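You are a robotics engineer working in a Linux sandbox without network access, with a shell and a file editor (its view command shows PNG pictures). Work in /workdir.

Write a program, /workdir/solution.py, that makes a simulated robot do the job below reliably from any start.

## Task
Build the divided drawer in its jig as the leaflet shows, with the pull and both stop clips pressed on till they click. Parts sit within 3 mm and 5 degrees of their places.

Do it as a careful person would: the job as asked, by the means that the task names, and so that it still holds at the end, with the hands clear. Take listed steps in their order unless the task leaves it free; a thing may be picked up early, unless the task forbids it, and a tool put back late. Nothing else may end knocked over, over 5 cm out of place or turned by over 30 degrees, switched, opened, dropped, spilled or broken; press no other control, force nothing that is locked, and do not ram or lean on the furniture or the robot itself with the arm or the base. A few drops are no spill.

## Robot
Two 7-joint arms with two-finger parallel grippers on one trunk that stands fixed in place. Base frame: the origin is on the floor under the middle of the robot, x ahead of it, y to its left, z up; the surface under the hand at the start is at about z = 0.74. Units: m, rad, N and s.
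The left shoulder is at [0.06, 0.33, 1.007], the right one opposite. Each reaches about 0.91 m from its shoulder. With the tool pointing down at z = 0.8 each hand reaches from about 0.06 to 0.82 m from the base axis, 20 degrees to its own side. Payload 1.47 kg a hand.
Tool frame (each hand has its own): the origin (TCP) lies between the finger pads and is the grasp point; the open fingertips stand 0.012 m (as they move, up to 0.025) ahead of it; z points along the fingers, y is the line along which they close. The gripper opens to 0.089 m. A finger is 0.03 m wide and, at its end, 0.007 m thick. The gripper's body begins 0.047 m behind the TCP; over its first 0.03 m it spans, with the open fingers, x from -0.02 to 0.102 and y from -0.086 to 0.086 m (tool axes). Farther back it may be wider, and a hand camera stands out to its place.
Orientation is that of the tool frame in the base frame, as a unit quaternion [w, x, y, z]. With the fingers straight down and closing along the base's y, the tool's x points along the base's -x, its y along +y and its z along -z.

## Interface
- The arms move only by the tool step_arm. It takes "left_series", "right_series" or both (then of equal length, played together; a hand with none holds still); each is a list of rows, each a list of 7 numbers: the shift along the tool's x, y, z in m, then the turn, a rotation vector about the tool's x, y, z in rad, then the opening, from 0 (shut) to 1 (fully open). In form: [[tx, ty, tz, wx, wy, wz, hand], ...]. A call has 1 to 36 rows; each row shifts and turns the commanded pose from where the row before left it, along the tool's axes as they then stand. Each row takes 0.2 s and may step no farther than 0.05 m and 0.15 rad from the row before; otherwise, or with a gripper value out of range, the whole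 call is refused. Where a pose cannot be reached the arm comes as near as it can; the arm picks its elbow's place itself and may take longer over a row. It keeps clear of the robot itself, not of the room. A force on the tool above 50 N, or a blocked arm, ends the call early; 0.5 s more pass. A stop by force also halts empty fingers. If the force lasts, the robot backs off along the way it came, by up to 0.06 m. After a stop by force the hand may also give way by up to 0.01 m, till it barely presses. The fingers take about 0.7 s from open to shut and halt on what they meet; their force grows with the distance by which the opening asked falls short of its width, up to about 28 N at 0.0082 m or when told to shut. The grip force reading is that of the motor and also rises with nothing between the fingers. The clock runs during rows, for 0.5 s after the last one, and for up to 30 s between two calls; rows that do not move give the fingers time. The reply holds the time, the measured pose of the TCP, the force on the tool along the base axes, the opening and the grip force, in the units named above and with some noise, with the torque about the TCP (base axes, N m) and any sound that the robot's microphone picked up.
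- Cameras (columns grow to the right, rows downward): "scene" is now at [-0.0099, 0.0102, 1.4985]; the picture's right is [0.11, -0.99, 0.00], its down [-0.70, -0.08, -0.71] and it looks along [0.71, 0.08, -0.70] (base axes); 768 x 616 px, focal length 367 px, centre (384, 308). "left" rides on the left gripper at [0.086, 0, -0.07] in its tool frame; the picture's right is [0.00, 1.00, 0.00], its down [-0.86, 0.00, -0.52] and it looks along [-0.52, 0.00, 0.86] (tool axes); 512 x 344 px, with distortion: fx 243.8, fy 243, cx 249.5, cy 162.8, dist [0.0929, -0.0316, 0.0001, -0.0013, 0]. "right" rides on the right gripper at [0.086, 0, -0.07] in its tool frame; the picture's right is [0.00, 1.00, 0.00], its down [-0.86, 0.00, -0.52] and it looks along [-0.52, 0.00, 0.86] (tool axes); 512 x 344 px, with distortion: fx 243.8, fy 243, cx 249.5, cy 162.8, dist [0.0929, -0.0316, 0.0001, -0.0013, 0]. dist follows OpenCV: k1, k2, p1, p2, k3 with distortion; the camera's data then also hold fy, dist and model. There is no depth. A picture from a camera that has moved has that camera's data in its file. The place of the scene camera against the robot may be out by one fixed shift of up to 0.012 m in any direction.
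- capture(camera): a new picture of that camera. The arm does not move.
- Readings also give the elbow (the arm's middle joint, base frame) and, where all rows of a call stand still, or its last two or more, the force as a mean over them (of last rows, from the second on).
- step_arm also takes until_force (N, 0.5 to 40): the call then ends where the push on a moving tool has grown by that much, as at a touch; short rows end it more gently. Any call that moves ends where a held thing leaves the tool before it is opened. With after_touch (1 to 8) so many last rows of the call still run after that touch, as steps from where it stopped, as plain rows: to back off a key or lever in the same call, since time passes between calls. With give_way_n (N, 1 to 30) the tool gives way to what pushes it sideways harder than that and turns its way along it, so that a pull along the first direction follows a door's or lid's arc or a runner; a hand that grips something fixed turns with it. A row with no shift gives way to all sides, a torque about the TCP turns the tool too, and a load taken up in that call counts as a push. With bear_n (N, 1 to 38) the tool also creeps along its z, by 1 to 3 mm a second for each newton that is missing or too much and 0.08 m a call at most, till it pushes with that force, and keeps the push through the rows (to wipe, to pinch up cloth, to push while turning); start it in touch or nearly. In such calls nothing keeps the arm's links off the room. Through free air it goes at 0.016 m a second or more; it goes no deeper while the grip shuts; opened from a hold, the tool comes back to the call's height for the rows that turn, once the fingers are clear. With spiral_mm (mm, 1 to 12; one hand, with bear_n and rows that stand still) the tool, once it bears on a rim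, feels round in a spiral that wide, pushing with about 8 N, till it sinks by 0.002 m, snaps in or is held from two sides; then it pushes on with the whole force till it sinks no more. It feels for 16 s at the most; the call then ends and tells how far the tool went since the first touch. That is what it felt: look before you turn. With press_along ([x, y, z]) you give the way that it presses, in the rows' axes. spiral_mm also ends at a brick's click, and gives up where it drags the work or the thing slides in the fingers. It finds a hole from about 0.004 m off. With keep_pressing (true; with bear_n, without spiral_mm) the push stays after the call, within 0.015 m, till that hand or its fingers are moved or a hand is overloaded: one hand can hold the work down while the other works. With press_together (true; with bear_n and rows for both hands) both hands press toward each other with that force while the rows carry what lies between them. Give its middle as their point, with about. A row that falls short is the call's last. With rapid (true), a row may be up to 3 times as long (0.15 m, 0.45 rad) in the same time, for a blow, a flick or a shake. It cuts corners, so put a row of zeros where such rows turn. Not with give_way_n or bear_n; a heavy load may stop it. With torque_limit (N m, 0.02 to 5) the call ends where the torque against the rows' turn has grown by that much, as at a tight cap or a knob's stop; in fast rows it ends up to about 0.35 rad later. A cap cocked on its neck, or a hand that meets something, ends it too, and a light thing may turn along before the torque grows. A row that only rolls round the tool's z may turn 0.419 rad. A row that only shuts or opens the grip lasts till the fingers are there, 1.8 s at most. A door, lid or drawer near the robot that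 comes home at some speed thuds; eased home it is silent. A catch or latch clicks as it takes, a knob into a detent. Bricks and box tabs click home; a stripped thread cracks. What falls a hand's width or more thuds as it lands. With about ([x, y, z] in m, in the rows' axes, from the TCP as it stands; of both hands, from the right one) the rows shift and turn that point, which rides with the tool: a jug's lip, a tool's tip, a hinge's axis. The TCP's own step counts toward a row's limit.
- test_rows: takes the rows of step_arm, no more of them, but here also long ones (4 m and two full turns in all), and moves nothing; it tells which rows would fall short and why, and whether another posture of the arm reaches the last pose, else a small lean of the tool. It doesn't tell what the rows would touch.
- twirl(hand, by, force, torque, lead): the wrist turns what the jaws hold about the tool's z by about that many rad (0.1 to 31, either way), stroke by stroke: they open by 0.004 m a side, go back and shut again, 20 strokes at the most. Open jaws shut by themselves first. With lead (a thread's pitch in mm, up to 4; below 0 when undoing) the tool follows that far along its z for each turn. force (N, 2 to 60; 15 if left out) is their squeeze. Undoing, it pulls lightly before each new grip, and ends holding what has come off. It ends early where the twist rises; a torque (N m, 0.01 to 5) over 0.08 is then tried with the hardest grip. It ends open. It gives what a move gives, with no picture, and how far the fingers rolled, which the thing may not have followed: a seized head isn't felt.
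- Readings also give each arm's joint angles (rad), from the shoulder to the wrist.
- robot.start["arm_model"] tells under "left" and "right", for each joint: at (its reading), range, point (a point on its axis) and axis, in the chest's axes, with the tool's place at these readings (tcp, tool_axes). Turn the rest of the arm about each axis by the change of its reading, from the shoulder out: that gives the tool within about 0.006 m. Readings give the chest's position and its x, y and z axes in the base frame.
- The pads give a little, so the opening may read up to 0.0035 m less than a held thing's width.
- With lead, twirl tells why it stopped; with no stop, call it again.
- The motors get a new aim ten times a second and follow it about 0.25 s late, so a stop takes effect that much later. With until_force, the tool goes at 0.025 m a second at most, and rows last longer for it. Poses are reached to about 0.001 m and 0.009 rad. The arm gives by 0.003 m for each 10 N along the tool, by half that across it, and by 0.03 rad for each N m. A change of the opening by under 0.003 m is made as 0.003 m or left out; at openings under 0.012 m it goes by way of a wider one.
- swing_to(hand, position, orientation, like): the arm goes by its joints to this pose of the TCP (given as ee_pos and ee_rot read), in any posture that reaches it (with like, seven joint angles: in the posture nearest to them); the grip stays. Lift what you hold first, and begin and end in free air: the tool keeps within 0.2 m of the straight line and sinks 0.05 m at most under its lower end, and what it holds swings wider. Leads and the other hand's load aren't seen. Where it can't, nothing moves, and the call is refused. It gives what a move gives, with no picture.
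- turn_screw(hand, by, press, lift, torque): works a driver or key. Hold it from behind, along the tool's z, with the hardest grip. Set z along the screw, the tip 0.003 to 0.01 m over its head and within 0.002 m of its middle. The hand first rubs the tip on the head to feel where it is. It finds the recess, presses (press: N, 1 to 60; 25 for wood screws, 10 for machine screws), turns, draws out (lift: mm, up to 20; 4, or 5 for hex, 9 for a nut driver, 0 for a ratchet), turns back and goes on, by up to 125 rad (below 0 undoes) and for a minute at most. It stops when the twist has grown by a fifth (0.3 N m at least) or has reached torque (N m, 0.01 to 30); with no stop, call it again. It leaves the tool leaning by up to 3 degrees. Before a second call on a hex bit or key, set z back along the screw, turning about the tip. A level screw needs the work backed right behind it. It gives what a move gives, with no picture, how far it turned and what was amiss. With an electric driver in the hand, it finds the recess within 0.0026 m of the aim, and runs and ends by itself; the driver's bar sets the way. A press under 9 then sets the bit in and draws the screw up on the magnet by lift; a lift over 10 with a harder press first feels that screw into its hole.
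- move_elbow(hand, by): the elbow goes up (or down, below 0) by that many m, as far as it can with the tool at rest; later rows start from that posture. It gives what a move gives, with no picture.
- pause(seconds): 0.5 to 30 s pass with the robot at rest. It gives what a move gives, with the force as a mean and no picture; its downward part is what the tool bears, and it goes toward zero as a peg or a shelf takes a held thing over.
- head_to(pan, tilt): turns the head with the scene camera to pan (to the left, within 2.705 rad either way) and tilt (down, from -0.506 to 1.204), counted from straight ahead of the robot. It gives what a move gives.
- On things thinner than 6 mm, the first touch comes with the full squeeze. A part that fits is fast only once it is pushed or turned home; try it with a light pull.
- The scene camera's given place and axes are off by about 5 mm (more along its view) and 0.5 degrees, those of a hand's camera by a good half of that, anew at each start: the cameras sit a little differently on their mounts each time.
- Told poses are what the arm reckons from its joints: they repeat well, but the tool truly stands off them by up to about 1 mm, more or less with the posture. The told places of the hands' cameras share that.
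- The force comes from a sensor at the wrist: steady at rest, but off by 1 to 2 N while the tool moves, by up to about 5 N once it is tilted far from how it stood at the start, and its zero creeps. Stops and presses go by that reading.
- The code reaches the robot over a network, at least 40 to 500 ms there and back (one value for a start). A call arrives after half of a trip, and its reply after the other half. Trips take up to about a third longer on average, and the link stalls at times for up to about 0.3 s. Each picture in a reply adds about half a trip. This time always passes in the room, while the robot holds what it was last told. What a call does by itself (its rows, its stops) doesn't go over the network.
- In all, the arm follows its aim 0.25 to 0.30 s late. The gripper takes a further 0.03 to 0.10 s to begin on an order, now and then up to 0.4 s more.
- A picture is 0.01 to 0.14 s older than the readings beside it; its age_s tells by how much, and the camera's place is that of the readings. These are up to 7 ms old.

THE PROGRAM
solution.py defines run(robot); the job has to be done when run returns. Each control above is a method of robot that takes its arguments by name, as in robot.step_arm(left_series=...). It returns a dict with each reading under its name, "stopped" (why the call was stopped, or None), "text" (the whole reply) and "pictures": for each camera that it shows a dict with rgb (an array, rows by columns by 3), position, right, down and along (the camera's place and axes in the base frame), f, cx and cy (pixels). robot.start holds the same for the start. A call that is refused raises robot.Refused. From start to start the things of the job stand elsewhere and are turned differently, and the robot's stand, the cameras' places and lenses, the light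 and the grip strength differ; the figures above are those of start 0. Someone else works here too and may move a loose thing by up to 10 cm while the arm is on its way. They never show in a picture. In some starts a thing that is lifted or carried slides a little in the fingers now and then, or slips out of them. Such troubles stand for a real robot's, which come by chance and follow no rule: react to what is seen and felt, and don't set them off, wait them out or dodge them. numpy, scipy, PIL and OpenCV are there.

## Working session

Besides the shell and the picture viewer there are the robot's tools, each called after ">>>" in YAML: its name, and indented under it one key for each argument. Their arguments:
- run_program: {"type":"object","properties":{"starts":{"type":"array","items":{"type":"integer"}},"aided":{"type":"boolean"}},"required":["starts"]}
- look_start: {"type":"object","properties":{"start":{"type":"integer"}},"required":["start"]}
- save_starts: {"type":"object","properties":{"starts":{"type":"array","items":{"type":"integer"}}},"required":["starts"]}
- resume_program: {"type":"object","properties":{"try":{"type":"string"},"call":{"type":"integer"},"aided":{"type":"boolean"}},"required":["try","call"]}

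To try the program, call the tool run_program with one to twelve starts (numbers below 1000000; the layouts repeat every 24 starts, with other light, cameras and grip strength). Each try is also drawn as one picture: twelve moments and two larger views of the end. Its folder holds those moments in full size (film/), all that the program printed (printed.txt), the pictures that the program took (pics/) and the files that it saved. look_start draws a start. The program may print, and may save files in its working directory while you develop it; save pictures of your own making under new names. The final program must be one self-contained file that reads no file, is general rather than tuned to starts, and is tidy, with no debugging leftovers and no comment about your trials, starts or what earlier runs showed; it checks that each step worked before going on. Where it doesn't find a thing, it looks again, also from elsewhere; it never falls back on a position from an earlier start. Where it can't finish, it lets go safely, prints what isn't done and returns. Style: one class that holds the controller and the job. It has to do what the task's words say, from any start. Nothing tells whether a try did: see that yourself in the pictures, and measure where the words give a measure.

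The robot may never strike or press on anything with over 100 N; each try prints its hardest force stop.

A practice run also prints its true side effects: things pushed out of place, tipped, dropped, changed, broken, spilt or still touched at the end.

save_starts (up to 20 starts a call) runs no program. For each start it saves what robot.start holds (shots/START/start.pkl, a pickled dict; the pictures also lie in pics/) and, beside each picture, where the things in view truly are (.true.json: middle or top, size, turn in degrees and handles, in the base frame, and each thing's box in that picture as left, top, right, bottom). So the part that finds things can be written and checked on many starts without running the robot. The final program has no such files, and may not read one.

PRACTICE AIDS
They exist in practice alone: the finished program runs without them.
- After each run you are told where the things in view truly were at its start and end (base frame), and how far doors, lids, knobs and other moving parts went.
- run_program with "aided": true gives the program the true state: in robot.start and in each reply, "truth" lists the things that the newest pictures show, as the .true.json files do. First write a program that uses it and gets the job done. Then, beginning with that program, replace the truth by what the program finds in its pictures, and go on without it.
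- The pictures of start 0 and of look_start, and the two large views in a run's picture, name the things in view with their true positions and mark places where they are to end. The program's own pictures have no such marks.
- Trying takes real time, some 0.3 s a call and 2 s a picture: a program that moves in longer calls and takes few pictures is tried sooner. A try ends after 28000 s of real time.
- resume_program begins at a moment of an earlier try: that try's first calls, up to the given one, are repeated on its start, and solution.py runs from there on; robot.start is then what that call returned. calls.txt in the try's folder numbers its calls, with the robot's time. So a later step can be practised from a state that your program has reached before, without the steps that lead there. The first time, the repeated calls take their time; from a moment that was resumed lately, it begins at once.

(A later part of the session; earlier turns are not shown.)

```bash
cd /workdir && cat src/i_find.py
```

```text
    # ------------------------------------------------------------------ finding parts

    def glance(self):
        """A picture of the whole bench, with both arms out of the way."""
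        for hand in HANDS:
            self.park(hand)
        return self.noted(self.see("scene"))

    def noted(self, view):
        """A view together with where all things are now known to be."""
        view.things = [Record(kind=thing.kind, pose=thing.pose) for thing in self.things()]
        return view

    def inspect(self, target, distance, count, hands=HANDS):
        """Pictures of a point from several sides, taken by the hand that has most choice."""
        things = self.things() + [Record(kind="bench", pose=shift(z=BENCH + 0.05))]
        spots = {hand: self.viewpoints(hand, target, distance, count, things) for hand in hands}
        hand = max(hands, key=lambda hand: len(spots[hand]) - norm(self.arms[hand].shoulder - target))
        views = []
        for spot in spots[hand]:
            with suppress(Setback):
                self.travel(hand, spot.tool, spot.joints, FULL_OPENING)
                views.append(self.see(hand))
        return views

    def rim_distance(self, places):
        return self.bare[self.bare_tree.query(places[..., :2])[1], 2]

    def is_on_bench(self, place):
        return self.rim_distance(place) > 0.0105

    @staticmethod
    def looks_like(part, view):
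        """The pixels that have a part's colour. The pull mirrors the room, so it is only a bit duller than the bench."""
        if part.kind != "pull":
            return view.tints[part.colour] > 0.5
        tones = np.dstack([3 * (view.tones[..., 1] - view.tones[..., 0]), view.tones[..., 2]])
        cooler, brighter = (tone - cv2.medianBlur(np.uint8(np.clip(100 * tone + 128.5, 0, 255)), 61) / 100 + 1.28
                            for tone in tones.transpose(2, 0, 1))
        return (brighter < -0.11) & (cooler > 0.04) | (cooler > 0.33)

    def leads(self, part, views, heights=(0,)):
        """Places over the bench at which the views show something like a loose part, the likeliest first."""
        shape, found = self.shapes[part.kind], []
        alike = [thing for thing in self.things()
                 if part.kind == "pull" or thing.kind == "leaflet" or getattr(thing, "colour", None) == part.colour]
        usual = 0.4 * (np.prod(shape.size) / shape.size).sum()
        for view in views:
            for patch, height in itertools.product(self.patches(view, self.looks_like(part, view), shape.middle[2], alike), heights):
                place = self.cast(view, self.project(view, patch.place[None])[0], patch.place[2] + height)[0]
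                if self.is_on_bench(place):
                    found.append(Record(view=view, place=place, fit=min(patch.area / usual, usual / patch.area)))
        for lead in found:
            near = [(other.view, other.fit / (1 + (norm(other.place - lead.place) / 0.02) ** 2)) for other in found]
            lead.merit = lead.fit - lead.place[2] + BENCH + sum(
                max([0] + [fit for seen_in, fit in near if seen_in is view]) for view in views)
        chosen = []
        for lead in sorted(found, key=lambda lead: -lead.merit):
            if lead.merit > 0.3 and all(norm(lead.place - other) > 0.03 for other in chosen):
                chosen.append(lead.place)
        return chosen

    def unexplained(self, view, colour):
        """A view without the edges of the known things, and without the colour of those that have the same."""
        things, edges = self.things(), np.zeros(view.free.shape, np.uint8)
        tint = view.tints[colour].copy()
        for thing in (thing for thing in things if thing.kind not in ("bench", "trunk")):
            for pixel in self.project(view, self.outline(view, thing, things, 2).points)[0]:
                cv2.circle(edges, np.round(pixel).astype(int).tolist(), 2, 1, -1)
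            if thing.kind == "leaflet" or getattr(thing, "colour", None) == colour:
                tint[cv2.dilate(self.cover(view, thing.pose, self.shapes[thing.kind].cells), np.ones((3, 3))) > 0] = 0
        self.cues(view, colour, 3)
        return Record(**{**vars(view), "tints": {colour: tint}, "maps": {"edges": view.maps["edges"] * (1 - edges[..., None])}})

    def lowered(self, kind, pose, things):
        """The pose at which a part that comes down from above first touches something."""
        pose = shift(z=BENCH + 0.09 - carry(pose, self.shapes[kind].skin)[:, 2].min()) @ pose
        for _ in range(12):
            pose = shift(z=-self.clearance(kind, pose, things)) @ pose
        return pose

    def oddness(self, guess, things):
        """How unlikely it is that a part lies so: in mid air, or sunk into other things."""
        points = carry(guess.pose, self.box_skin(self.shapes[guess.kind].cells, 0.005))
        return (30 * max(self.gaps(points, things).min() - 0.003, 0)
                + 2 * np.mean(self.gaps(points + [0, 0, 0.003], things, MM) == 0))

    def tumbled(self, part, place):
        """Poses in which a part may have come to rest near a place. A falling panel keeps its heading, more or less."""
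        shape, things, poses = self.shapes[part.kind], self.things(), []
        for _ in range(700 if part.kind in PANELS else 300):
            x, y, yaw, pitch, roll = self.chance.normal(size=5)
            if part.kind in PANELS:
                roll = 90 * self.chance.integers(-2, 2) + 30 * roll * self.chance.integers(2)
                yaw = heading(part.seen) + self.chance.choice([15 * yaw, *self.chance.uniform(-90, 90, 2)])
                spin = turn("z", yaw) @ turn("y", 8 * pitch * self.chance.integers(2)) @ turn("x", roll)
                pose = shift(*place + 0.03 * np.array([x, y, 0])) @ spin @ shift(*-shape.middle)
                poses.append(self.lowered(part.kind, pose, things))
            else:
                spin = twist(Rotation.random(random_state=self.chance).as_rotvec())
                poses.append(shift(*place) @ spin @ shift(*-shape.middle))
        return poses

    def identify(self, part, place, views):
        """The best guess at the pose of a part near a place: as it stood, as it belongs, flat on the bench, or anyhow."""
        things, shape = self.things(), self.shapes[part.kind]
        if part.kind not in PANELS:
            leads = self.leads(part, views, (0, 0.02, 0.04, 0.06))
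            place = next((lead for lead in leads if norm(lead - place) < (0.02 if part.kind == "pull" else 0.1)), place)
        known = [pose for pose in (part.stood, self.jig.pose @ part.place) if pose is not None]
        flat = [self.resting(part.kind, place, yaw, *rest) for rest in RESTS[part.kind] for yaw in range(0, 360, 20)
                if part.kind not in PANELS and (min(rest) >= 0 or part.kind == "pull")]
        guesses = [self.locate(part, seeds, views, spread(8, 8, 0, 0, 0, 10), things, blurs=(6, 3, 1.5))[0]
                   for seeds in (known, flat) if seeds]
        for guess in guesses:
            guess.score += 0.15 - self.oddness(guess, things)
        fresh = [self.unexplained(view, part.colour) for view in views]
        free = self.locate(part, self.tumbled(part, place), fresh, spread(15, 15, 15, 20, 20, 20), things, blurs=(8, 5, 3, 1.5))
        flips = [np.eye(4)] + [shift(*shape.middle) @ turn(axis, 180) @ shift(*-shape.middle) for axis in "xyz"]
        for rough in guesses + free[:3]:
            seeds = [rough.pose @ flip for flip in flips] + [self.lowered(part.kind, rough.pose, things)]
            for guess in self.locate(part, seeds, views, spread(3, 3, 3, 4, 4, 4), things):
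                guess.score -= self.oddness(guess, things)
                guesses.append(guess)

        def likelihood(guess):
            if part.kind in PANELS:
                return guess.score + 0.03 * guess.pose[:3, 0] @ part.seen[:3, 0]
            return guess.score + 0.15 * (part.kind == "pull" and tilt(guess.pose) < 10)

        best = max(guesses, key=likelihood)
        best.pose = self.laid(part, best.pose)
        if part.kind == "pull" and tilt(best.pose) < 45:
            best.pose = self.turn_pull(best.pose, views)
        return best

    def laid(self, part, pose):
        """A pose itself or, if it is nearly one of those at which the part lies on the bench, just that one."""
        for rest in RESTS[part.kind][part.kind in PANELS:]:
            up = pose[:3, :3] @ self.resting(part.kind, (0, 0), 0, *rest)[2, :3]
            centre = shift(*self.middle(part, pose))
            level = centre @ twist(np.cross(up, [0, 0, 1])) @ inv(centre) @ pose
            height = carry(level, self.shapes[part.kind].skin)[:, 2].min() - BENCH
            sunk = carry(pose, self.shapes[part.kind].skin)[:, 2].min() < BENCH - 0.002
            if up[2] > (0.98 if sunk else 0.997) and -0.007 < height < 0.003:
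                return shift(z=-height) @ level
        return pose

    def turn_pull(self, pose, views):
        """The pull's pose or its reverse: only two seams in its top tell the lip from the channel."""
        lines = np.zeros(2)
        for view, side, seam in itertools.product(views, (0, 1), PULL_SEAMS):
            grid = np.stack(np.meshgrid(np.arange(-20, 21.0), seam + np.array([-1.4, 0, 1.4]), 14), -1)[:, :, 0]
            pixels = self.project(view, carry(pose @ turn("z", 180 * side), grid * MM))[0]
            near, on, far = np.log(cv2.remap(view.image.mean(2), np.float32(pixels), None, cv2.INTER_CUBIC).clip(9))
            lines[side] += (np.abs(on - (near + far) / 2) * self.pick(view.free, pixels).all(0)).sum()
        return pose @ turn("z", 180 * np.argmax(lines))

    def changes(self, part, view):
        """Places near where a part was last seen at which the head sees something new, the likeliest first."""
        before, shape = self.overview, self.shapes[part.kind]
        changed = norm(cv2.GaussianBlur(view.tones - before.tones, (0, 0), 1) * [2, 2, 1], axis=2) > 0.1
        for these, those in ((before.things, self.things()), (self.things(), before.things)):
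            for thing in (thing for thing in these if all(thing.pose is not other.pose for other in those)):
                changed &= cv2.dilate(self.cover(view, thing.pose, self.shapes[thing.kind].cells), np.ones((11, 11))) == 0
        usual = 0.5 * (np.prod(shape.size) / shape.size).sum()
        merits = [(min(patch.area / usual, 1) - norm((patch.place - self.middle(part, part.seen))[:2]) / 0.5, patch.place)
                  for patch in self.patches(view, changed, 0.025) if 0.3 < patch.area / usual < 12 and self.is_on_bench(patch.place)]
        return [place for merit, place in sorted(merits, key=lambda pair: -pair[0]) if merit > 0]

    def likely_places(self, part, view, views):
        """Where to look for a part first: at what is new or has its colour, and where it was last seen."""
        last = self.middle(part, part.seen) * [1, 1, 0] + [0, 0, BENCH + 0.02]
        news = self.changes(part, view)[:2]
        leads = [] if part.kind in PANELS else self.leads(part, [view, *views])[:2]
        return (news + leads if part.kind == "pull" else leads + news) + [last]

    def other_places(self, part):
        """Where to look for a part next: around where it was last seen or, for a small one, all over the bench."""
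        last = self.middle(part, part.seen) * [1, 1, 0] + [0, 0, BENCH + 0.02]
        if part.kind in PANELS:
            yield from last + np.array([(0, 0.08, 0), (0, -0.08, 0), (0.1, 0, 0), (-0.1, 0, 0)])
            return
        sweep = [self.jig.pose[:3, 3] + [x, y, 0] for x in (-0.1, 0.15) for y in np.arange(-0.6, 0.61, 0.2)]
        for target in sorted(sweep, key=lambda target: norm(target - last)):
            yield from self.leads(part, self.inspect(target, 0.3, 2), (0, 0.03, 0.06))[:1]

    def examine(self, part, place):
        views = self.inspect(place, 0.28 if part.kind in PANELS else 0.2, 3)
        return self.identify(part, place, views) if views else Record(score=0)

    def find(self, part, view, views=()):
        """Searches for a part till close pictures show how it lies. A doubtful find gets a second look."""
        tried, guesses = [], []
        for places, enough in ((self.likely_places(part, view, views), SURE), (self.other_places(part), LIKELY)):
            for place in places:
                if all(norm((place - other)[:2]) > 0.03 for other in tried):
                    tried.append(place)
                    guesses.append(self.examine(part, place))
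                    if FAINT + 0.2 < guesses[-1].score < SURE:
                        guesses.append(self.examine(part, self.middle(guesses[-1])))
                    if max(guess.score for guess in guesses) > enough:
                        break
            best = max(guesses, key=lambda guess: guess.score)
            if best.score > LIKELY:
                part.pose, part.shaken = best.pose, False
                return
        raise Setback(f"the {part.name} is nowhere to be seen")

    def question(self, part, view):
        """Seeks a part that does not look right. A panel that shows up nowhere else is still where it was."""
        done = part.done
        self.forget(part)
        try:
            self.find(part, view)
        except Setback:
            if part.kind not in PANELS:
                raise
            part.pose, part.done = part.seen, done

    def forget(self, part):
        part.seen, part.stood, part.pose, part.done = part.pose, part.pose, None, False

    def shake(self):
        """Notes that something fell or went wrong, so that no panel can be trusted to stand as it did."""
        for part in self.parts:
            part.shaken = part.kind in PANELS and part.pose is not None

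    def remeasure(self, part):
        """Looks closely at a panel that may have been knocked along its length."""
        views, part.shaken = self.inspect(self.middle(part), 0.28, 3), False
        guess = views and self.locate(part, [part.pose], views, spread(12, 2, 0, 0, 0, 2), self.things(but=part))[0]
        if not guess or guess.score < FAINT + 0.2:
            self.forget(part)
            raise Setback(f"the {part.name} is not where it was")
        part.pose = guess.pose

    def has_moved(self, part, view):
        """Whether a part that the head saw well last time is no longer seen so at the same place."""
        before = self.overview
        if all(thing.pose is not part.pose for thing in before.things):
            return False
        outline = self.outline(view, part, before.things + self.things(), 2)
        now, then = (self.likeness([Record(**{**vars(outline), "view": picture, "missing": 0})], part.colour,
                                   np.eye(4)[None], 1.5)[0] for picture in (view, before))
        return len(outline.points) > 12 and then > 0.4 and now < 0.6 * then

    def review(self):
        """Looks over the bench. Parts that were lost from the hand, or are no longer where they were, are sought."""
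        view = self.glance()
        for part in sorted(self.parts, key=lambda part: (part.pose is not None, -self.shapes[part.kind].size[0])):
            if part.pose is None:
                self.find(part, view)
            elif self.has_moved(part, view):
                self.question(part, view)
        self.overview = self.noted(view)

    def look_at(self, part, views):
        """Corrects the pose of a part that is about to be taken. It counts as lost if the newest view does not show it."""
        things = self.things(but=part)
        if len(views) == 1:
            upright = tilt(part.pose) < 0.01
            doubt = spread(4, 4, 0, 0, 0, 3) if upright else spread(4, 4, 0.5, 0.5, 0.5, 3)
            part.pose = self.locate(part, [part.pose], views, doubt, things, blurs=(5, 3, 1.5))[0].pose
        outlines = [self.outline(view, part, things, 2) for view in views]
        frame = shift(*self.middle(part))
        part.pose = self.align(outlines, frame, spread(1, 1, 0, 0, 0, 1), (2, 1.5), MM)[0] @ part.pose
        if self.likeness([self.outline(views[-1], part, things, 2)], part.colour, np.eye(4)[None], 2)[0] < FAINT:
            self.forget(part)
            raise Setback(f"the {part.name} is not where it was")

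    def note_held(self, part):
        """Notes where exactly a part's edges show when it has just been taken. A wall's slots tell where it is held."""
        view, wall = self.see(part.hand), part.kind in WALLS
        guess = self.locate(part, [view.tool @ part.grip], [view], spread(3 if wall else 1, 1, 1), ())[0]
        if wall:
            part.grip = part.grip @ shift((inv(view.tool @ part.grip) @ guess.pose)[0, 3])
        pose, outline, part.edges = view.tool @ part.grip, guess.outlines[0], None
        if len(outline.points):
            misses, clarity, gains = self.measure(view, outline.points, outline.along, 2)
            points, clear = outline.points + gains * (misses / (gains ** 2).sum(1))[:, None], clarity > 0.2
            if clear.sum() > 5:
                part.edges = Record(grip=part.grip, points=carry(inv(pose), points[clear]),
                                    along=outline.along[clear] @ pose[:3, :3])

    def look_at_held(self, part):
        """Takes account of how a part has slid down and swivelled in the fingers since it was taken."""
        view = self.see(part.hand)
        frame = shift(*view.tool[:3, 3]) @ turn("z", heading(view.tool @ turn("z", 90)) - 90)

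        def slides(downs, swivels):
            steps = np.array([(0, 0, -down * MM, 0, np.radians(swivel), 0) for down in downs for swivel in swivels])
            return nudges(frame, steps) @ view.tool @ part.edges.grip, 0.06 * steps.any(1) + 0.3 * np.abs(steps[:, 4])

        def match(pose):
            misses, clarity, _ = self.measure(view, carry(pose, part.edges.points), part.edges.along @ pose[:3, :3].T, 2)
            return np.mean(clarity * np.exp(-misses ** 2))

        poses, costs = slides(np.arange(0, 28, 0.5), np.arange(-8, 8.1, 0.5))
        best = poses[np.argmax([match(pose) for pose in poses] - costs)]
        if match(best) < 0.52 and part.kind in PANELS:
            seeds = [best, *slides(range(0, 30, 4), range(-48, 49, 6))[0]]
            best = self.locate(part, seeds, [view], spread(3, 0.5, 3, 0.5, 3, 0.5), (), frame, (6, 3, 2, 1.5))[0].pose
        part.grip = inv(view.tool) @ best

    def misplacement(self, part, pose):
        """How far a pose is from the part's place, as a share of what is allowed."""
        places = [self.jig.pose @ part.place @ turn("z", flip) for flip in ((0, 180) if part.kind in SYMMETRIC else (0,))]
        return min(max(norm(self.middle(part, pose) - self.middle(part, place)) / 0.003,
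                       np.degrees(norm(rotation_vector(pose @ inv(place)))) / 5) for place in places)

    def register(self, view):
        """Corrects a close view's place by what is known to stand in the jig."""
        things = self.things()
        outlines = [self.outline(view, thing, things, 3) for thing in things
                    if thing.kind in ("jig", "felt") or thing.kind in PANELS and thing.done]
        view.pose = inv(self.align(outlines, self.jig.pose, spread(2, 2, 1, 0, 0, 0.3))[0]) @ view.pose
        return view

    def is_seated(self, part, views):
        """Whether the views show a part in its place. One close view tells no height, but is exact."""
        doubt = spread(2, 2, 2, 2, 2, 2) if len(views) > 1 else spread(2, 2, 0, 0, 0, 1)
        guess = self.locate(part, [self.jig.pose @ part.place], views, doubt, self.things(but=part))[0]
        return guess.score > FAINT and self.misplacement(part, guess.pose) < (1.6 if len(views) > 1 else 1)
```

```bash
cd /workdir && cat dev/bias.py; echo ------; cat dev/cal.py; ls runs | tail -30
```

```text
"""dev only: error of the grip estimate in the tool's level frame, from the truth at the grasp"""
from data import *
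from watch import NAME
R=[]
for run in sys.argv[2:]:
    a,st=run.split(':'); D=pickle.load(open(f'/workdir/runs/{int(a):03d}_start{st}/pics.pkl','rb')); P=D['pics']
    r=FR(); r.start=dict(D['start']); r.start['pictures']=S0['pictures']; b=DrawerBuilder(r); first=None
    for i,p in enumerate(P):
        tag=p['tag'].split(' <')[0]
        if not tag.startswith(('note_held','look_at_held')): continue
        if tag.startswith('look') and not first: continue
        first=tag.startswith('note')
        T=b.camera_pose(p)@inv(N0); world(b,p); part=next(q for q in b.parts if q.name==tag.split(':')[1]); c=b.middle(part,T@part.grip)
        L=[t for t in p['truth'] or () if t['name']==NAME[part.kind]]
        if not L: continue
        t=min(L,key=lambda t:norm(t['centre']-c)); e=(t['centre']-c)*1e3
        if abs(e).max()>6 or abs(e[2])>2: continue
        v=unit(T[:3,1]*[1,1,0]); u=np.cross(v,[0,0,1])
        R.append((run,p['cam'],part.kind,first,e@u,e@v,e[2],np.degrees(np.arcsin(T[:3,2]@u)),u[0],e[0],e[1]))
pickle.dump(R,open(sys.argv[1],'wb'))
------
"""dev only: replays the survey's calibration and scores it on the later looks"""
from data import *
from watch import NAME
import importlib
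def own(v): return Record(pose=inv(v.tool)@v.pose,lens=v.lens,image=v.image,tints=v.tints,free=True,maps={})
def into(o,image=None):
    v=o.view; I=inv(v.tool); w=own(v)
    if image is not None: w.image=image
    return Record(view=w,points=carry(I,o.points),along=o.along@I[:3,:3].T)
def remount(b,h,views,motion):
    camera=inv(views[0].tool)@views[0].pose; change=inv(camera)@inv(motion)@camera
    b.mounts[h]=b.mounts[h]@change
    for v in views: v.pose=v.pose@change
def hue(v): return 128+600*v.tones[...,[0,0,0]]
def refine(b,V,mode):
    if mode.get('src'):
        b.recalibrate({h:V[h][1] for h in HANDS},{h:V[h][0]+V[h][2] for h in HANDS})
        b.measure_felt([v for h in HANDS for v in V[h][0]+V[h][2]]); print('felt score %.2f'%b.dbg,end=' ')
        return next(f for f in b.fixtures if f.kind=='felt').pose
    felt=Record(kind='felt',colour='felt',pose=b.jig.pose); panels=[p for p in b.parts if p.kind in PANELS]
    for it in range(mode.get('n',3)):
        for h in HANDS:
            F,G,K=V[h]
            O=b.finger_outlines(h,F+G,np.eye(4))[-mode.get('nf',4):]+[into(b.outline(v,felt,(),2),hue(v) if mode.get('hue',1) else None) for v in F]
            if mode.get('racks'):
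                for v in K:
                    T=b.things(); os_=[b.outline(v,p,T,3) for p in panels]
                    O.append(into(Record(view=v,points=np.vstack([o.points for o in os_]),along=np.vstack([o.along for o in os_]))))
            m,_=b.align(O,np.eye(4),spread(3,3,3,.3,.3,.3),(3,2,1.5),mode.get('play',1)*MM); remount(b,h,F+G+K,m)
        hues=[Record(**{**vars(v),'image':hue(v)}) for h in HANDS for v in V[h][0]]
        felt.pose=b.align([b.outline(v,felt,(),2) for v in hues],felt.pose,spread(3,3,0,0,0,.5),(4,4,3),MM)[0]@felt.pose
        if mode.get('racks'):
            for p in panels:
                p.pose=b.align([b.outline(v,p,b.things(),3) for h in HANDS for v in V[h][2]],shift(*b.middle(p)),spread(3,3,0,0,0,.5),(2,1.5),MM)[0]@p.pose
    return felt.pose
def score(b,P,mounts):
    out=[]; prev=None
    for i,p in enumerate(P):
        tag=p['tag'].split(' <')[0]
        if not tag.startswith('approach'): prev=None; continue
        world(b,p); b.mounts=dict(mounts); part=next(q for q in b.parts if q.name==tag.split(':')[1])
        if 'v' not in p: p['v']=view(b,p); p['v'].tones=None; p['v'].tints={part.colour:p['v'].tints[part.colour]}
        v=p['v']; v.pose=b.camera_pose(p)@mounts[p['cam']]
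        if prev is None: prev=v; continue
        if tilt(part.pose)>1: prev=None; continue
        T=b.things(but=part); views=[prev,v]; prev=None
        for play,d in((0,spread(3,3,0,0,0,1)),(MM,spread(1,1,0,0,0,1))):
            part.pose=b.align([b.outline(w,part,T,2) for w in views],shift(*b.middle(part)),d,(4,3,2) if not play else (2,1.5),play)[0]@part.pose
        c=b.middle(part); L=[t for t in p['truth'] or () if t['name']==NAME[part.kind]]
        if not L: continue
        t=min(L,key=lambda t:norm(t['centre']-c)); e=(t['centre']-c)*1e3; y=unit(v.tool[:3,1]*[1,1,0])
        if abs(e).max()<9: out.append((p['cam'],part.kind,e@np.cross(y,[0,0,1]),e@y))
    return out
MODES=eval(os.environ.get('MODES','[None,{}]'))
if __name__=='__main__':
  R={}
  for run in sys.argv[2:]:
    b,P=load(run); S=[p for p in P if 'survey' in p['tag'] and 'examine' not in p['tag'] and p['cam'] in HANDS]
    last=next(p for p in P if p['tag'].startswith('glance < review')); bot=np.mean([t['centre'] for p in P[:40] for t in p['truth'] or () if t['name']=='drawer bottom'],0)
    for k,mode in enumerate(MODES):
        world(b,last); b.mounts=dict(last['mounts']); V={}
        for h in HANDS:
            H=[p for p in S if p['cam']==h]; j=[i for i,p in enumerate(H) if p['tag'].startswith('survey')]
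            W=[view(b,p) for p in H]; V[h]=W[:j[0]],W[j[0]:j[-1]+1],W[j[-1]+1:]
        J=refine(b,V,mode) if mode is not None else b.jig.pose; M=dict(b.mounts); del V,W
        E=score(b,P,M); R[run,k]=E,(bot-J[:3,3])[:2]*1e3,heading(J)
        print(run,k,'jig',R[run,k][1].round(1),'%.2f'%heading(J),*['| %s %s %s u%.1f±%.1f v%.1f'%(h[0],(M[h][:3,3]*1e3).round(1),np.degrees(rotation_vector(M[h])).round(2),np.mean([e[2] for e in E if e[0]==h]),np.std([e[2] for e in E if e[0]==h]),np.mean([e[3] for e in E if e[0]==h])) for h in HANDS],flush=True)
  pickle.dump(R,open(sys.argv[1],'wb'))
020_start38
020_start39
020_start40
020_start41
020_start46
020_start47
022_start200
022_start201
022_start202
022_start203
022_start204
022_start205
023_start201
023_start204
023_start206
023_start207
023_start208
023_start209
024_start210
024_start211
024_start212
024_start213
024_start214
024_start215
026_start216
026_start217
026_start218
026_start219
026_start5006
026_start5011
```

```bash
cd /workdir && cat src/e_plan.py
```

```text
    # ------------------------------------------------------------------ planning

    def overhead(self, hand, tool, points):
        """A pose above the tool's, drawn in till it can be reached, that clears a whole drawer."""
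        lowest = carry(tool, points)[:, 2].min()
        pose = shift(z=max(0.0, BENCH + 0.105 - lowest)) @ tool
        inward = (self.arms[hand].shoulder - pose[:3, 3]) * [1, 1, 0]
        while self.slack(hand, pose) < 0 and norm(pose[:3, 3] - tool[:3, 3]) < 0.3:
            pose = shift(*inward / norm(inward) * 0.005) @ pose
        return pose

    def site(self, part, pose, things, rise=0.035, cost=0.0, slant=0, rest=None):
        """A pose at which a part is to be taken up or, if it has a `rest` to come to, let go."""
        itself = [] if rest is not None else [Record(name=part.name, kind=part.kind, pose=pose)]
        return Record(part=part, pose=pose, rest=rest, others=things, things=things + itself, rise=rise, cost=cost,
                      slant=slant, known={})

    def access(self, hand, grasp, site):
        """Joint angles at a site, if the hand can come down to it and go up again, loaded or not."""
        key = hand, id(grasp)
        if key not in site.known:
            site.known[key] = self.try_access(hand, grasp, site), grasp
        return site.known[key][0]

    @staticmethod
    def backed_off(tool, distance):
        """A tool pose moved up as steeply as the faces between its fingers allow."""
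        return shift(*unit([0, 0, 1] - tool[2, 1] * tool[:3, 1]) * distance) @ tool

    def try_access(self, hand, grasp, site):
        tool = site.pose @ (grasp.approach if site.rest is None else grasp.pose)
        above = self.backed_off(tool, site.rise)
        if min(self.slack(hand, tool), self.slack(hand, above)) < 0 or any(
                (hand, site.rest is None) == (tried.hand, tried.taking) and np.abs(tool - tried.tool)[:3].dot([1, 1, 1, 15]).max() < 0.4
                for tried in site.part.tried):
            return None
        opened, shut = self.hand_skin(grasp.opening), self.hand_skin(grasp.width)
        if (self.gaps(carry(tool, opened), site.things, 0.002).min() < 0.0018
                or self.gaps(carry(tool, shut), site.others, 0.002).min() < 0.0012):
            return None
        joints = self.solve(hand, tool)
        if joints is None or not self.is_clear(hand, joints, tool, opened, site.things, 0.0018):
            return None
        loaded = np.vstack([opened, carry(inv(grasp.pose), self.shapes[site.part.kind].skin)])
        lifted = shift(z=site.rise) @ tool
        top = self.overhead(hand, lifted, loaded)
        raised = self.solve(hand, top, joints)
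        if raised is None or np.abs(raised - joints).max() > 0.9:
            return None
        way = [(shift(*(top - lifted)[:3, 3] * share) @ lifted, loaded, 0.005) for share in (0.3, 0.6, 1)]
        clear = all(self.is_clear(hand, raised, pose, points, site.others, margin)
                    for pose, points, margin in way + [(above, opened, 0.0018)])
        return joints if clear else None

    def grasp_pose(self, facing, lean, offset, top, depth, width):
        """A tool pose with the camera toward `facing` and the pads `depth` below `top`, their middle at `offset`."""
        angle, tip = np.radians(abs(lean)), self.fingertip(width)
        corner = tip * np.sin(angle) - 0.0156 * np.cos(angle)
        middle = corner + (min(0.0312 * np.cos(angle), depth / np.tan(angle + 1e-9)) - depth * np.tan(angle)) / 2
        height = top - depth + tip * np.cos(angle) + 0.0156 * np.sin(angle)
        return turn("z", facing) @ shift(offset - np.sign(lean) * middle, 0, height) @ turn("y", -lean) @ turn("x", 180)

    def grasps(self, part, roll=0):
        """Ways to take a part from above as it stands, or as it lies rolled, the easiest first.

        The `final` ones suit the drawer. A rolled panel is pinched by its corners and may turn in the fingers.
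        """
        outline = carry(turn("x", roll), self.shapes[part.kind].skin)
        top, leans, skews = outline[:, 2].max(), (0, 10, 20, 30, 40, 45), (0, -15, 15, -25, 25)
        # Each kind: facing, spare opening, depths (mm), leans, offsets (mm), skews, and whether it suits the drawer.
        if part.kind in PANELS and roll:
            depths = np.minimum(np.ptp(outline[:, 2]) / MM - np.array([2.2, 4]), 36)
            kinds = [(0, 12, depths, leans, (0, 20, 40, 60, 88), (0,), False)]
        elif part.kind in PANELS:
            kinds = [(0, 16, (31, 21), leans, (0, 20, 40, 60, 88), (0,), True),
                     (0, 7, (18, 12), leans, (0, 40, 80), (0, -15, 15, -30, 30, -45, 45, -60, 60), False)]
        elif roll:
            kinds = [(90, 12, (24, 19, 14), leans, (0,), (0, -20, 20), False),
                     (0, 8, (24.5, 13), leans, (0, 4, 8, 12), (0,), False)]
        elif part.kind == "clip":
            kinds = [(90, 12, (12.2,), leans, (0,), (0,), True), (0, 12, (11,), leans, (0, 8), (0,), False)]
        else:
            depths = (30,) if part.kind == "bin" else (11.8,)
            kinds = [(facing, 14, depths, leans + (55,), (0, 12, 24), skews, False) for facing in (0, 90)]
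            kinds.append((90, 14, (26, 19), leans[:-1], (0,), (0,), True) if part.kind == "bin"
                         else (0, 14, depths, leans, (0,), (0,), True))
        found, (axis, gape) = [], ("x", 0.3) if part.kind in PANELS else ("z", 0.5)
        for facing, spare, depths, leans, offsets, skews, final in kinds:
            for depth in depths:
                between = outline[outline[:, 2] > top - depth * MM - (0.002 if roll else 0)]
                low, high = between.min(0), between.max(0)
                length, width = (high - low)[[1, 0] if facing else [0, 1]]
                if part.kind == "bin" and final:
                    width = PARTITION
                base = turn("x", -roll) @ shift(*(low + high)[:2] / 2)
                pivot = base @ shift(z=top - depth * MM / 2)
                for flip, lean, offset, skew in itertools.product((0, 180), leans, offsets, skews):
                    if offset * MM <= max(length / 2 - 0.012, 0.012):
                        held = base @ self.grasp_pose(facing + flip, lean, -offset * MM, top, depth * MM, width)
                        cost = lean / 40 + offset / 40 + (depths[0] - depth) / 12 + abs(skew) / 10 - spare / 10
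                        found.append(Record(pose=held, approach=pivot @ turn(axis, skew) @ inv(pivot) @ held, width=width,
                                            opening=min(width + (spare + abs(skew) * gape) * MM, FULL_OPENING),
                                            least=0.008 if roll else width, cost=cost, final=final))
        return sorted(found, key=lambda grasp: grasp.cost)

    def free_grasps(self, part, poses):
        """Grasps across a part from any side that keep the hand off the bench at all of these poses, the best first."""
        shape, found = self.shapes[part.kind], []
        spacing = 0.002 if part.kind in PRESS_POINTS else 0.004
        skin = self.box_skin(shape.cells, spacing)
        frames = [shift(*shape.middle) @ spin for spin in (turn("z", 90), np.eye(4), turn("x", 90))]
        for frame in frames[:2] if part.kind == "clip" else frames:
            local = carry(inv(frame), skin)
            width = np.ptp(local[:, 1])
            if width > 0.078 or max(abs((pose @ frame)[2, 1]) for pose in poses) > 0.8:
                continue
            faces = [local[side * local[:, 1] > width / 2 - MM] for side in (-1, 1)]
            for angle, flip in itertools.product(range(0, 360, 5 if len(poses) > 1 else 15), (0, 180)):
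                spin = turn("y", angle) @ turn("z", flip)
                if max((pose @ frame @ spin)[2, 2] for pose in poses) < -0.35:
                    found += self.grasps_along(frame @ spin, [face @ spin[:3, :3] for face in faces], width, spacing, poses)
        return sorted(found, key=lambda grasp: grasp.cost)

    def grasps_along(self, frame, faces, width, spacing, poses):
        """Grasps with the tool turned as the frame, in which two opposite faces are given as points."""
        points, opening = np.vstack(faces), min(width + 0.014, FULL_OPENING)
        extent = min(np.abs(points[:, 0]).max() + 0.008, 0.09)
        hand = np.vstack([self.hand_skin(opening)[::7], self.box_skin(self.finger_boxes(width), 1)])
        heights = [(carry(pose @ frame, hand)[:, 2].min() - BENCH, (pose @ frame)[2, :3]) for pose in poses]
        found = []
        for offset in np.linspace(-extent, extent, 13):
            strips = [face[np.abs(face[:, 0] - offset) < 0.0156] for face in faces]
            for depth in np.arange(0.006, 0.03, 0.002) if min(map(len, strips)) else ():
                tip = np.vstack(strips)[:, 2].min() + depth
                place = np.array([offset, 0, tip - self.fingertip(width)])
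                if min(lowest + up @ place for lowest, up in heights) < 0.002:
                    continue
                pads = [strip[strip[:, 2] < tip] for strip in strips]
                area = min(len(np.unique(np.round(pad[:, ::2] / spacing), axis=0)) for pad in pads) * spacing ** 2
                if area > 6e-5:
                    pose = frame @ shift(*place)
                    lean = max(tilt(there @ pose @ turn("x", 180)) for there in poses)
                    cost = 1e-4 / area + abs(np.vstack(pads)[:, 0].mean()) / 0.04 + lean / 40
                    found.append(Record(pose=pose, approach=pose, width=width, least=width, opening=opening, cost=cost))
        return found

    def seats(self, part, things):
        """Sites at which the part may be let go in the drawer; a far wall may be set in aslant."""
        place, rise = self.jig.pose @ part.place, part.drop + 0.008
        seats = [self.site(part, place @ turn("z", flip), things, rise, rest=place @ turn("z", flip))
                 for flip in ((0, 180) if part.kind in SYMMETRIC else (0,))]
        if part.kind == "back":
            seats += [self.site(part, place @ shift(y=0.0072) @ turn("x", -slant) @ shift(y=-0.008), things, rise,
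                                1 + slant / 4, slant, place) for slant in range(4, 19, 2)]
        return seats

    def best_move(self, start, grasps, goals):
        """The cheapest choice of hand, grasp and goal that works at both ends."""
        best = None
        for grasp, goal in sorted(itertools.product(grasps, goals), key=lambda pair: pair[0].cost + pair[1].cost):
            if best and grasp.cost + goal.cost >= best.cost:
                break
            for hand in HANDS:
                if (start.known.get((hand, id(grasp)), [True])[0] is None or self.access(hand, grasp, goal) is None
                        or self.access(hand, grasp, start) is None):
                    continue
                ends = np.array([self.access(hand, grasp, site) for site in (start, goal)])
                cost = (grasp.cost + goal.cost + 0.15 * np.ptp(ends, axis=0).sum() + 0.5 * np.abs(ends[:, 2]).sum()
                        + 0.6 * np.maximum(1.1 - ends[:, 3], 0).sum() + 2 * np.maximum(ends[:, 3] - 2.7, 0).sum())
                if best is None or cost < best.cost:
                    best = Record(hand=hand, grasp=grasp, start=start, goal=goal, cost=cost, act=self.put_down)
        return best

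    def resting(self, kind, place, yaw, roll=0, pitch=0):
        """The pose of a part that touches the bench with its middle over a place."""
        shape = self.shapes[kind]
        pose = turn("z", yaw) @ turn("y", pitch) @ turn("x", roll) @ shift(*-shape.middle)
        return shift(place[0], place[1], BENCH - carry(pose, shape.skin)[:, 2].min()) @ pose

    def free_places(self, part, things, nearby=False):
        """Places on the bare bench with room for the part.

        Those come first that are roomy, far from the rim, and near its seat or, if `nearby`, near where it lies.
        """
        room = min(norm(self.shapes[part.kind].size[:2]) / 2, 0.038)
        places = np.c_[self.bare[:, :2], np.full(len(self.bare), BENCH + 0.004)]
        gaps = self.gaps(places, [thing for thing in things if thing.kind != "bench"], 0.13)
        free = (np.minimum(gaps, self.bare[:, 2]) > room + 0.005) & (self.distance(places) < 0.72)
        ways = 2.5 * (places - self.middle(part)) if nearby else places - (self.jig.pose @ part.place)[:3, 3]
        costs = (norm(ways, axis=1) + 3 * np.maximum(self.distance(places) - 0.6, 0)
                 - 3 * np.minimum(gaps, room + 0.06) - 5 * np.minimum(self.bare[:, 2], 0.11))
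        chosen = []
        for k in np.argsort(costs):
            if free[k]:
                chosen.append(places[k])
                free &= norm(places - places[k], axis=1) > 0.05
        return chosen

    def berths(self, part, place, things, releases):
        """Sites at a place for each way of turning the part. It is let go at each (roll, pitch); the first is its rest."""
        solids, sites = [thing for thing in things if thing.kind != "bench"], []
        for yaw in range(0, 360, 30):
            rest = self.resting(part.kind, place, yaw, *releases[0])
            ends = carry(rest, self.shapes[part.kind].skin[[0, -1]])
            if self.clearance(part.kind, rest, solids) > 0.008 and all(map(self.is_on_bench, ends)):
                sites += [self.site(part, self.resting(part.kind, place, yaw, *release), things, rest=rest,
                                    cost=norm(np.subtract(release, releases[0])) / 15) for release in releases]
        return sites

    def usable(self, grasps, site, count):
        """The first few grasps that some hand can make at a site, no two nearly the same."""
        chosen = []
        for grasp in grasps:
            if (len(chosen) < count and all(np.abs(grasp.approach - other.approach)[:3].dot([1, 1, 1, 10]).max() > 0.05
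                                            for other in chosen)
                    and any(self.access(hand, grasp, site) is not None for hand in HANDS)):
                chosen.append(grasp)
        return chosen

    def stays_low(self, move):
        """Whether a move can be made without lifting the part much."""
        part, hand, grasp = move.start.part, move.hand, move.grasp
        tools = self.low_way(part, hand, grasp, move.start.pose @ grasp.pose, self.access(hand, grasp, move.start), move.goal, 1)
        return tools and max(self.middle(part, tool @ inv(grasp.pose))[2] for tool in tools) < BENCH + 0.065

    def set_down(self, start, grasps, places, releases, later, onward, check=bool):
        """A move to one of the places that passes a check, and from which `onward` finds a way among `later` things."""
        grasps = self.usable(grasps, start, 10)
        takes = [(hand, grasp) for hand in HANDS for grasp in grasps if self.access(hand, grasp, start) is not None]
        for place in (place for place in places if takes and self.distance(place, {hand for hand, _ in takes}) < 0.78):
            goals, thens = [], {}
            for goal in self.berths(start.part, place, start.others, releases):
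                if all(self.access(hand, grasp, goal) is None for hand, grasp in takes):
                    continue
                if id(goal.rest) not in thens:
                    thens[id(goal.rest)] = onward(self.site(start.part, goal.rest, later))
                if thens[id(goal.rest)]:
                    goal.cost += thens[id(goal.rest)].cost
                    goals.append(goal)
            for _ in range(3):
                move = self.best_move(start, grasps, goals)
                if move and check(move):
                    return move
                goals = [goal for goal in goals if move and goal.rest is not move.goal.rest]
        return None

    def righting(self, part, pose):
        """Grasps by which one hand can stand a fallen part up, and the tilts at which it may let go."""
        roll = np.sign(pose[2, 1]) * (part.kind == "clip")
        releases = [(0, 0)] + [(roll * degrees, 0) for degrees in (20, 25) if roll]
        grasps = [grasp for release in releases
                  for grasp in self.free_grasps(part, [pose, self.resting(part.kind, pose[:2, 3], 0, *release)])]
        return sorted(grasps, key=lambda grasp: grasp.cost), releases

    def origin(self, part, pose, things):
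        """The site at which a part lies, with the lift that frees it from what is around it."""
        rise = next((rise for rise in (0.035, 0.05, 0.07) if self.clearance(part.kind, shift(z=rise) @ pose, things) > 0.006), 0.09)
        return self.site(part, pose, things, rise)

    def next_move(self, part, things, later=None):
        """The part's next move: into the drawer, or else to where it can go on from, now or among `later` things."""
        things, then = ([thing for thing in group if thing.name != part.name] for group in (things, later or things))
        start, seats, grasps = self.origin(part, part.pose, things), self.seats(part, then), self.grasps(part)
        finals = [grasp for grasp in grasps if grasp.final]
        move = tilt(part.pose) < 4 and not later and self.best_move(start, finals, seats)
        if move:
            move.act = self.seat
            return move

        def to_drawer(site):
            return self.best_move(site, finals, seats)

        def to_hand(site):
            return next(iter(self.usable(grasps, site, 1)), None)

        def on_the_spot(site, spots, onward=to_hand):
            turning, releases = self.righting(part, site.pose)
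            return self.set_down(site, turning, spots, releases, then, onward, self.stays_low)

        def leads_on(move):
            return on_the_spot(self.site(part, move.goal.rest, then), [self.middle(part, move.goal.rest)])

        places = self.free_places(part, things + then)
        nearby = self.free_places(part, things + then, nearby=True) if part.kind in PRESS_POINTS else []
        move = tilt(part.pose) < 50 and self.set_down(start, grasps, places, [(0, 0)], then, to_drawer)
        if not move and nearby and tilt(part.pose) > 4:
            move = (on_the_spot(start, nearby[:3], to_drawer) or on_the_spot(start, nearby[:3])
                    or self.tumbling_move(start, nearby[:12], then, leads_on))
        turning, releases = self.righting(part, part.pose)
        return (move or self.set_down(start, turning, places, releases, then, to_drawer)
                or part.kind in PANELS and self.passing_move(start, finals, places, to_drawer)
                or self.tumbling_move(start, places, then))

    def any_grasps(self, part):
        """All ways to get hold of a part as it lies."""
        roll, pitch = attitude(part.pose)
        level = abs(pitch) < 30 and (part.kind in PANELS + ("clip",) or abs(roll) < 15)
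        return ((self.grasps(part, roll * (abs(roll) > 15)) if level else []) + self.free_grasps(part, [part.pose])
                + ([] if part.kind in PANELS else self.pinches(part)))

    def pinches(self, part):
        """Grasps from above on a small part or one of its walls, however it lies. It may turn as the fingers shut."""
        skin, found = carry(part.pose, self.box_skin(self.shapes[part.kind].cells, 0.003)), []
        flattest = part.pose[:2, np.argmin(np.abs(part.pose[2, :3]))]
        facings = np.r_[heading(self.jig.pose) + np.arange(0, 360, 22.5),
                        np.degrees(np.arctan2(*flattest[::-1])) + np.arange(0, 360, 90)]
        for facing, depth in itertools.product(facings, (0.016, 0.012, 0.008)):
            points = skin @ turn("z", facing)[:3, :3]
            top = points[:, 2].max()
            between = points[points[:, 2] > top - depth]
            between = between[np.argsort(between[:, 1])]
            walls = np.split(between, np.flatnonzero(np.diff(between[:, 1]) > 0.011) + 1)
            for piece in [between] + walls * (len(walls) > 1):
                low, high = piece.min(0), piece.max(0)
                base, width = inv(part.pose) @ turn("z", facing) @ shift(*(low + high)[:2] / 2), (high - low)[1]
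                for lean, offset, spare in itertools.product((0, 15, 30, 45, -15), (0, 7, -7), (12, 5)) if width < 0.075 else ():
                    pose = base @ self.grasp_pose(0, lean, offset * MM, top, depth, width)
                    found.append(Record(pose=pose, approach=pose, width=width, opening=width + spare * MM,
                                        least=0.007 if piece is between else 0.003,
                                        cost=4 + abs(lean) / 40 + abs(offset) / 10 - depth / 0.01 - spare / 10))
        return sorted(found, key=lambda grasp: grasp.cost)

    def passing_grasps(self, part, pose):
        """Grasps on a fallen panel that leave room for the other hand."""
        return [grasp for grasp in self.free_grasps(part, [pose]) if abs(grasp.pose[0, 3]) > 0.025]

    def tumbling_move(self, start, places, later, check=bool):
        """A move that leaves a fallen part lying in the open: so that it can be stood up, or else just as it lies."""
        part = start.part
        poses = {rest: self.resting(part.kind, (0, 0), 0, *rest) for rest in RESTS[part.kind][1:]}
        rests = sorted(poses, key=lambda rest: -poses[rest][2, :3] @ part.pose[2, :3])
        options = [(rest, self.passing_grasps(part, poses[rest]) if part.kind in PANELS else self.righting(part, poses[rest])[0])
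                   for rest in rests]
        if not options[0][1]:
            options.append((rests[0], self.free_grasps(part, [poses[rests[0]]])))
        for rest, onward in options:
            grasps, releases = ((self.any_grasps(part), [rest, attitude(part.pose)]) if rest == rests[0]
                                else (self.free_grasps(part, [part.pose, poses[rest]]), [rest]))
            move = onward and self.set_down(start, grasps, places, releases, later,
                                            lambda site: next(iter(self.usable(onward[:12], site, 1)), None), check)
            if move:
                return move
        return None

    def pushers(self, part, angle):
        """Poses of the shut fingers just behind a part that is to be pushed along a heading, given as grasps."""
        way, found = turn("z", angle)[:3, 0], []
        foot = carry(part.pose, self.shapes[part.kind].skin)[:, 2].min()
        for facing, lean, height, aside in itertools.product(range(0, 360, 90), (0, 20, 35, 45), (4, 11), (0, 4, -4, 8, -8)):
            tool = (shift(*self.middle(part)[:2] + np.array([-way[1], way[0]]) * aside * MM)
                    @ self.grasp_pose(angle + facing, lean, 0, foot + height * MM, MM, 0))
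            while self.gaps(carry(tool, self.hand_skin(0)), [part], 0.01).min() < 0.004:
                tool = shift(*-way * 0.003) @ tool
            pose = inv(part.pose) @ tool
            found.append(Record(pose=pose, approach=pose, width=0, opening=0, cost=lean / 40 + (height + abs(aside)) / 10))
        return found

    def shoving_move(self, part):
        """A push with the fingertips that slides a part to where a hand can get hold of it."""
        start = self.origin(part, part.pose, self.things(but=part))
        solids, grasps = [thing for thing in start.others if thing.kind != "bench"], self.any_grasps(part)
        grasps, skin = grasps[::len(grasps) // 400 + 1], carry(part.pose, self.box_skin(self.shapes[part.kind].cells, 0.005))

        def overlap(way):
            return np.sum(self.gaps(skin + way + [0, 0, 0.002], solids, MM) == 0)

        angles = np.r_[heading(part.pose) + np.arange(0, 360, 90), heading(self.jig.pose) + np.arange(0, 360, 45)]
        for distance, angle in itertools.product((0.04, 0.07, 0.11, 0.16), angles):
            way = turn("z", angle)[:3, 0] * distance
            poses = [shift(*way * share) @ part.pose for share in np.linspace(0.2, 1, 5)]
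            if (self.rim_distance(self.middle(part, poses[-1])) > 0.04
                    and all(overlap(way * share) <= overlap(0) + 3 for share in np.linspace(0, 1, int(distance / 0.007)))
                    and self.usable(grasps, self.origin(part, poses[-1], start.others), 1)):
                sites = [self.origin(part, pose, start.others) for pose in poses]
                pushers = [pusher for pusher in self.pushers(part, angle) if all(
                    self.usable([pusher], site, 1) for site in sites[:-1])]
                move = self.best_move(start, pushers, sites[-1:])
                if move:
                    move.act, move.way = None, way
                    return move
        return None

    def passing_move(self, start, finals, places, onward):
        """A move in which one hand picks up a fallen panel, and the other takes it over and stands it on the bench."""
        part, grasps = start.part, self.usable(self.passing_grasps(start.part, start.pose), start, 40)
        seconds = [grasp for grasp in finals if grasp.pose[2, 2] < -0.9]
        for hand in sorted(HANDS, key=lambda hand: self.distance(self.middle(part), [hand])):
            taker = other_hand(hand)
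            firsts = [grasp for grasp in grasps if self.access(hand, grasp, start) is not None]
            berths = (goal for place in places if firsts and self.distance(place, [taker]) < 0.7
                      for goal in self.berths(part, place, start.others, [(0, 0)]))
            goals = list(itertools.islice((goal for goal in berths if onward(self.site(part, goal.rest, start.others))), 24))
            trees = {id(first): cKDTree(carry(first.pose, self.hand_skin(first.opening))) for first in firsts}
            for first, second in sorted(itertools.product(firsts, seconds), key=lambda pair: pair[0].cost + pair[1].cost):
                points = carry(second.pose, self.hand_skin(second.opening + 0.01))
                if trees[id(first)].query(points, distance_upper_bound=0.03)[0].min() < 0.03:
                    continue
                goal = next((goal for goal in goals if self.access(taker, second, goal) is not None), None)
                meeting = goal and self.meeting(start, {hand: first, taker: second})
                if meeting is not None:
                    return Record(hand=hand, grasp=first, start=start, meeting=meeting, second=second, goal=goal,
                                  act=self.pass_over)
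        return None

    def meeting(self, start, grasps):
        """A pose in the air at which each hand can hold a part by its grasp and draw back, or None."""
        middle = (self.arms["left"].shoulder + self.arms["right"].shoulder) / 2
        ahead = max(self.jig.pose[0, 3] - 0.06, middle[0] + 0.42)
        spins = [turn("z", yaw) @ turn("x", roll) for yaw in (0, 180, 30, 210, -30, 150) for roll in range(0, 360, 15)]

        def awkwardness(spin):
            left, right = ((spin @ grasps[hand].pose)[:3, 2] for hand in HANDS)
            return max(left @ [0, 0.7, 0.7], right @ [0, -0.7, 0.7])

        for back, height, spin in itertools.product((0, 0.05), (0.15, 0.21), sorted(spins, key=awkwardness)[:4]):
            pose = shift(ahead - back, middle[1], BENCH + height) @ spin @ shift(*-self.shapes[start.part.kind].middle)
            tools = [(hand, pose @ grasps[hand].pose @ shift(z=-back)) for hand in HANDS for back in (0, 0.08)]
            postures = [self.solve(hand, tool) for hand, tool in tools]
            if all(joints is not None and self.is_clear(hand, joints, tool, self.hand_skin(FULL_OPENING), start.others, 0.03)
                   for (hand, tool), joints in zip(tools, postures)):
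                return pose
        return None

    def things_before(self, part):
        """The bench as it will be when a part's turn comes."""
        earlier = list(itertools.takewhile(lambda other: other is not part, self.parts))
        built = [Record(name=other.name, kind=other.kind, pose=self.jig.pose @ other.place) for other in earlier]
        return built + [thing for thing in self.things() if all(thing is not other for other in earlier)]
```

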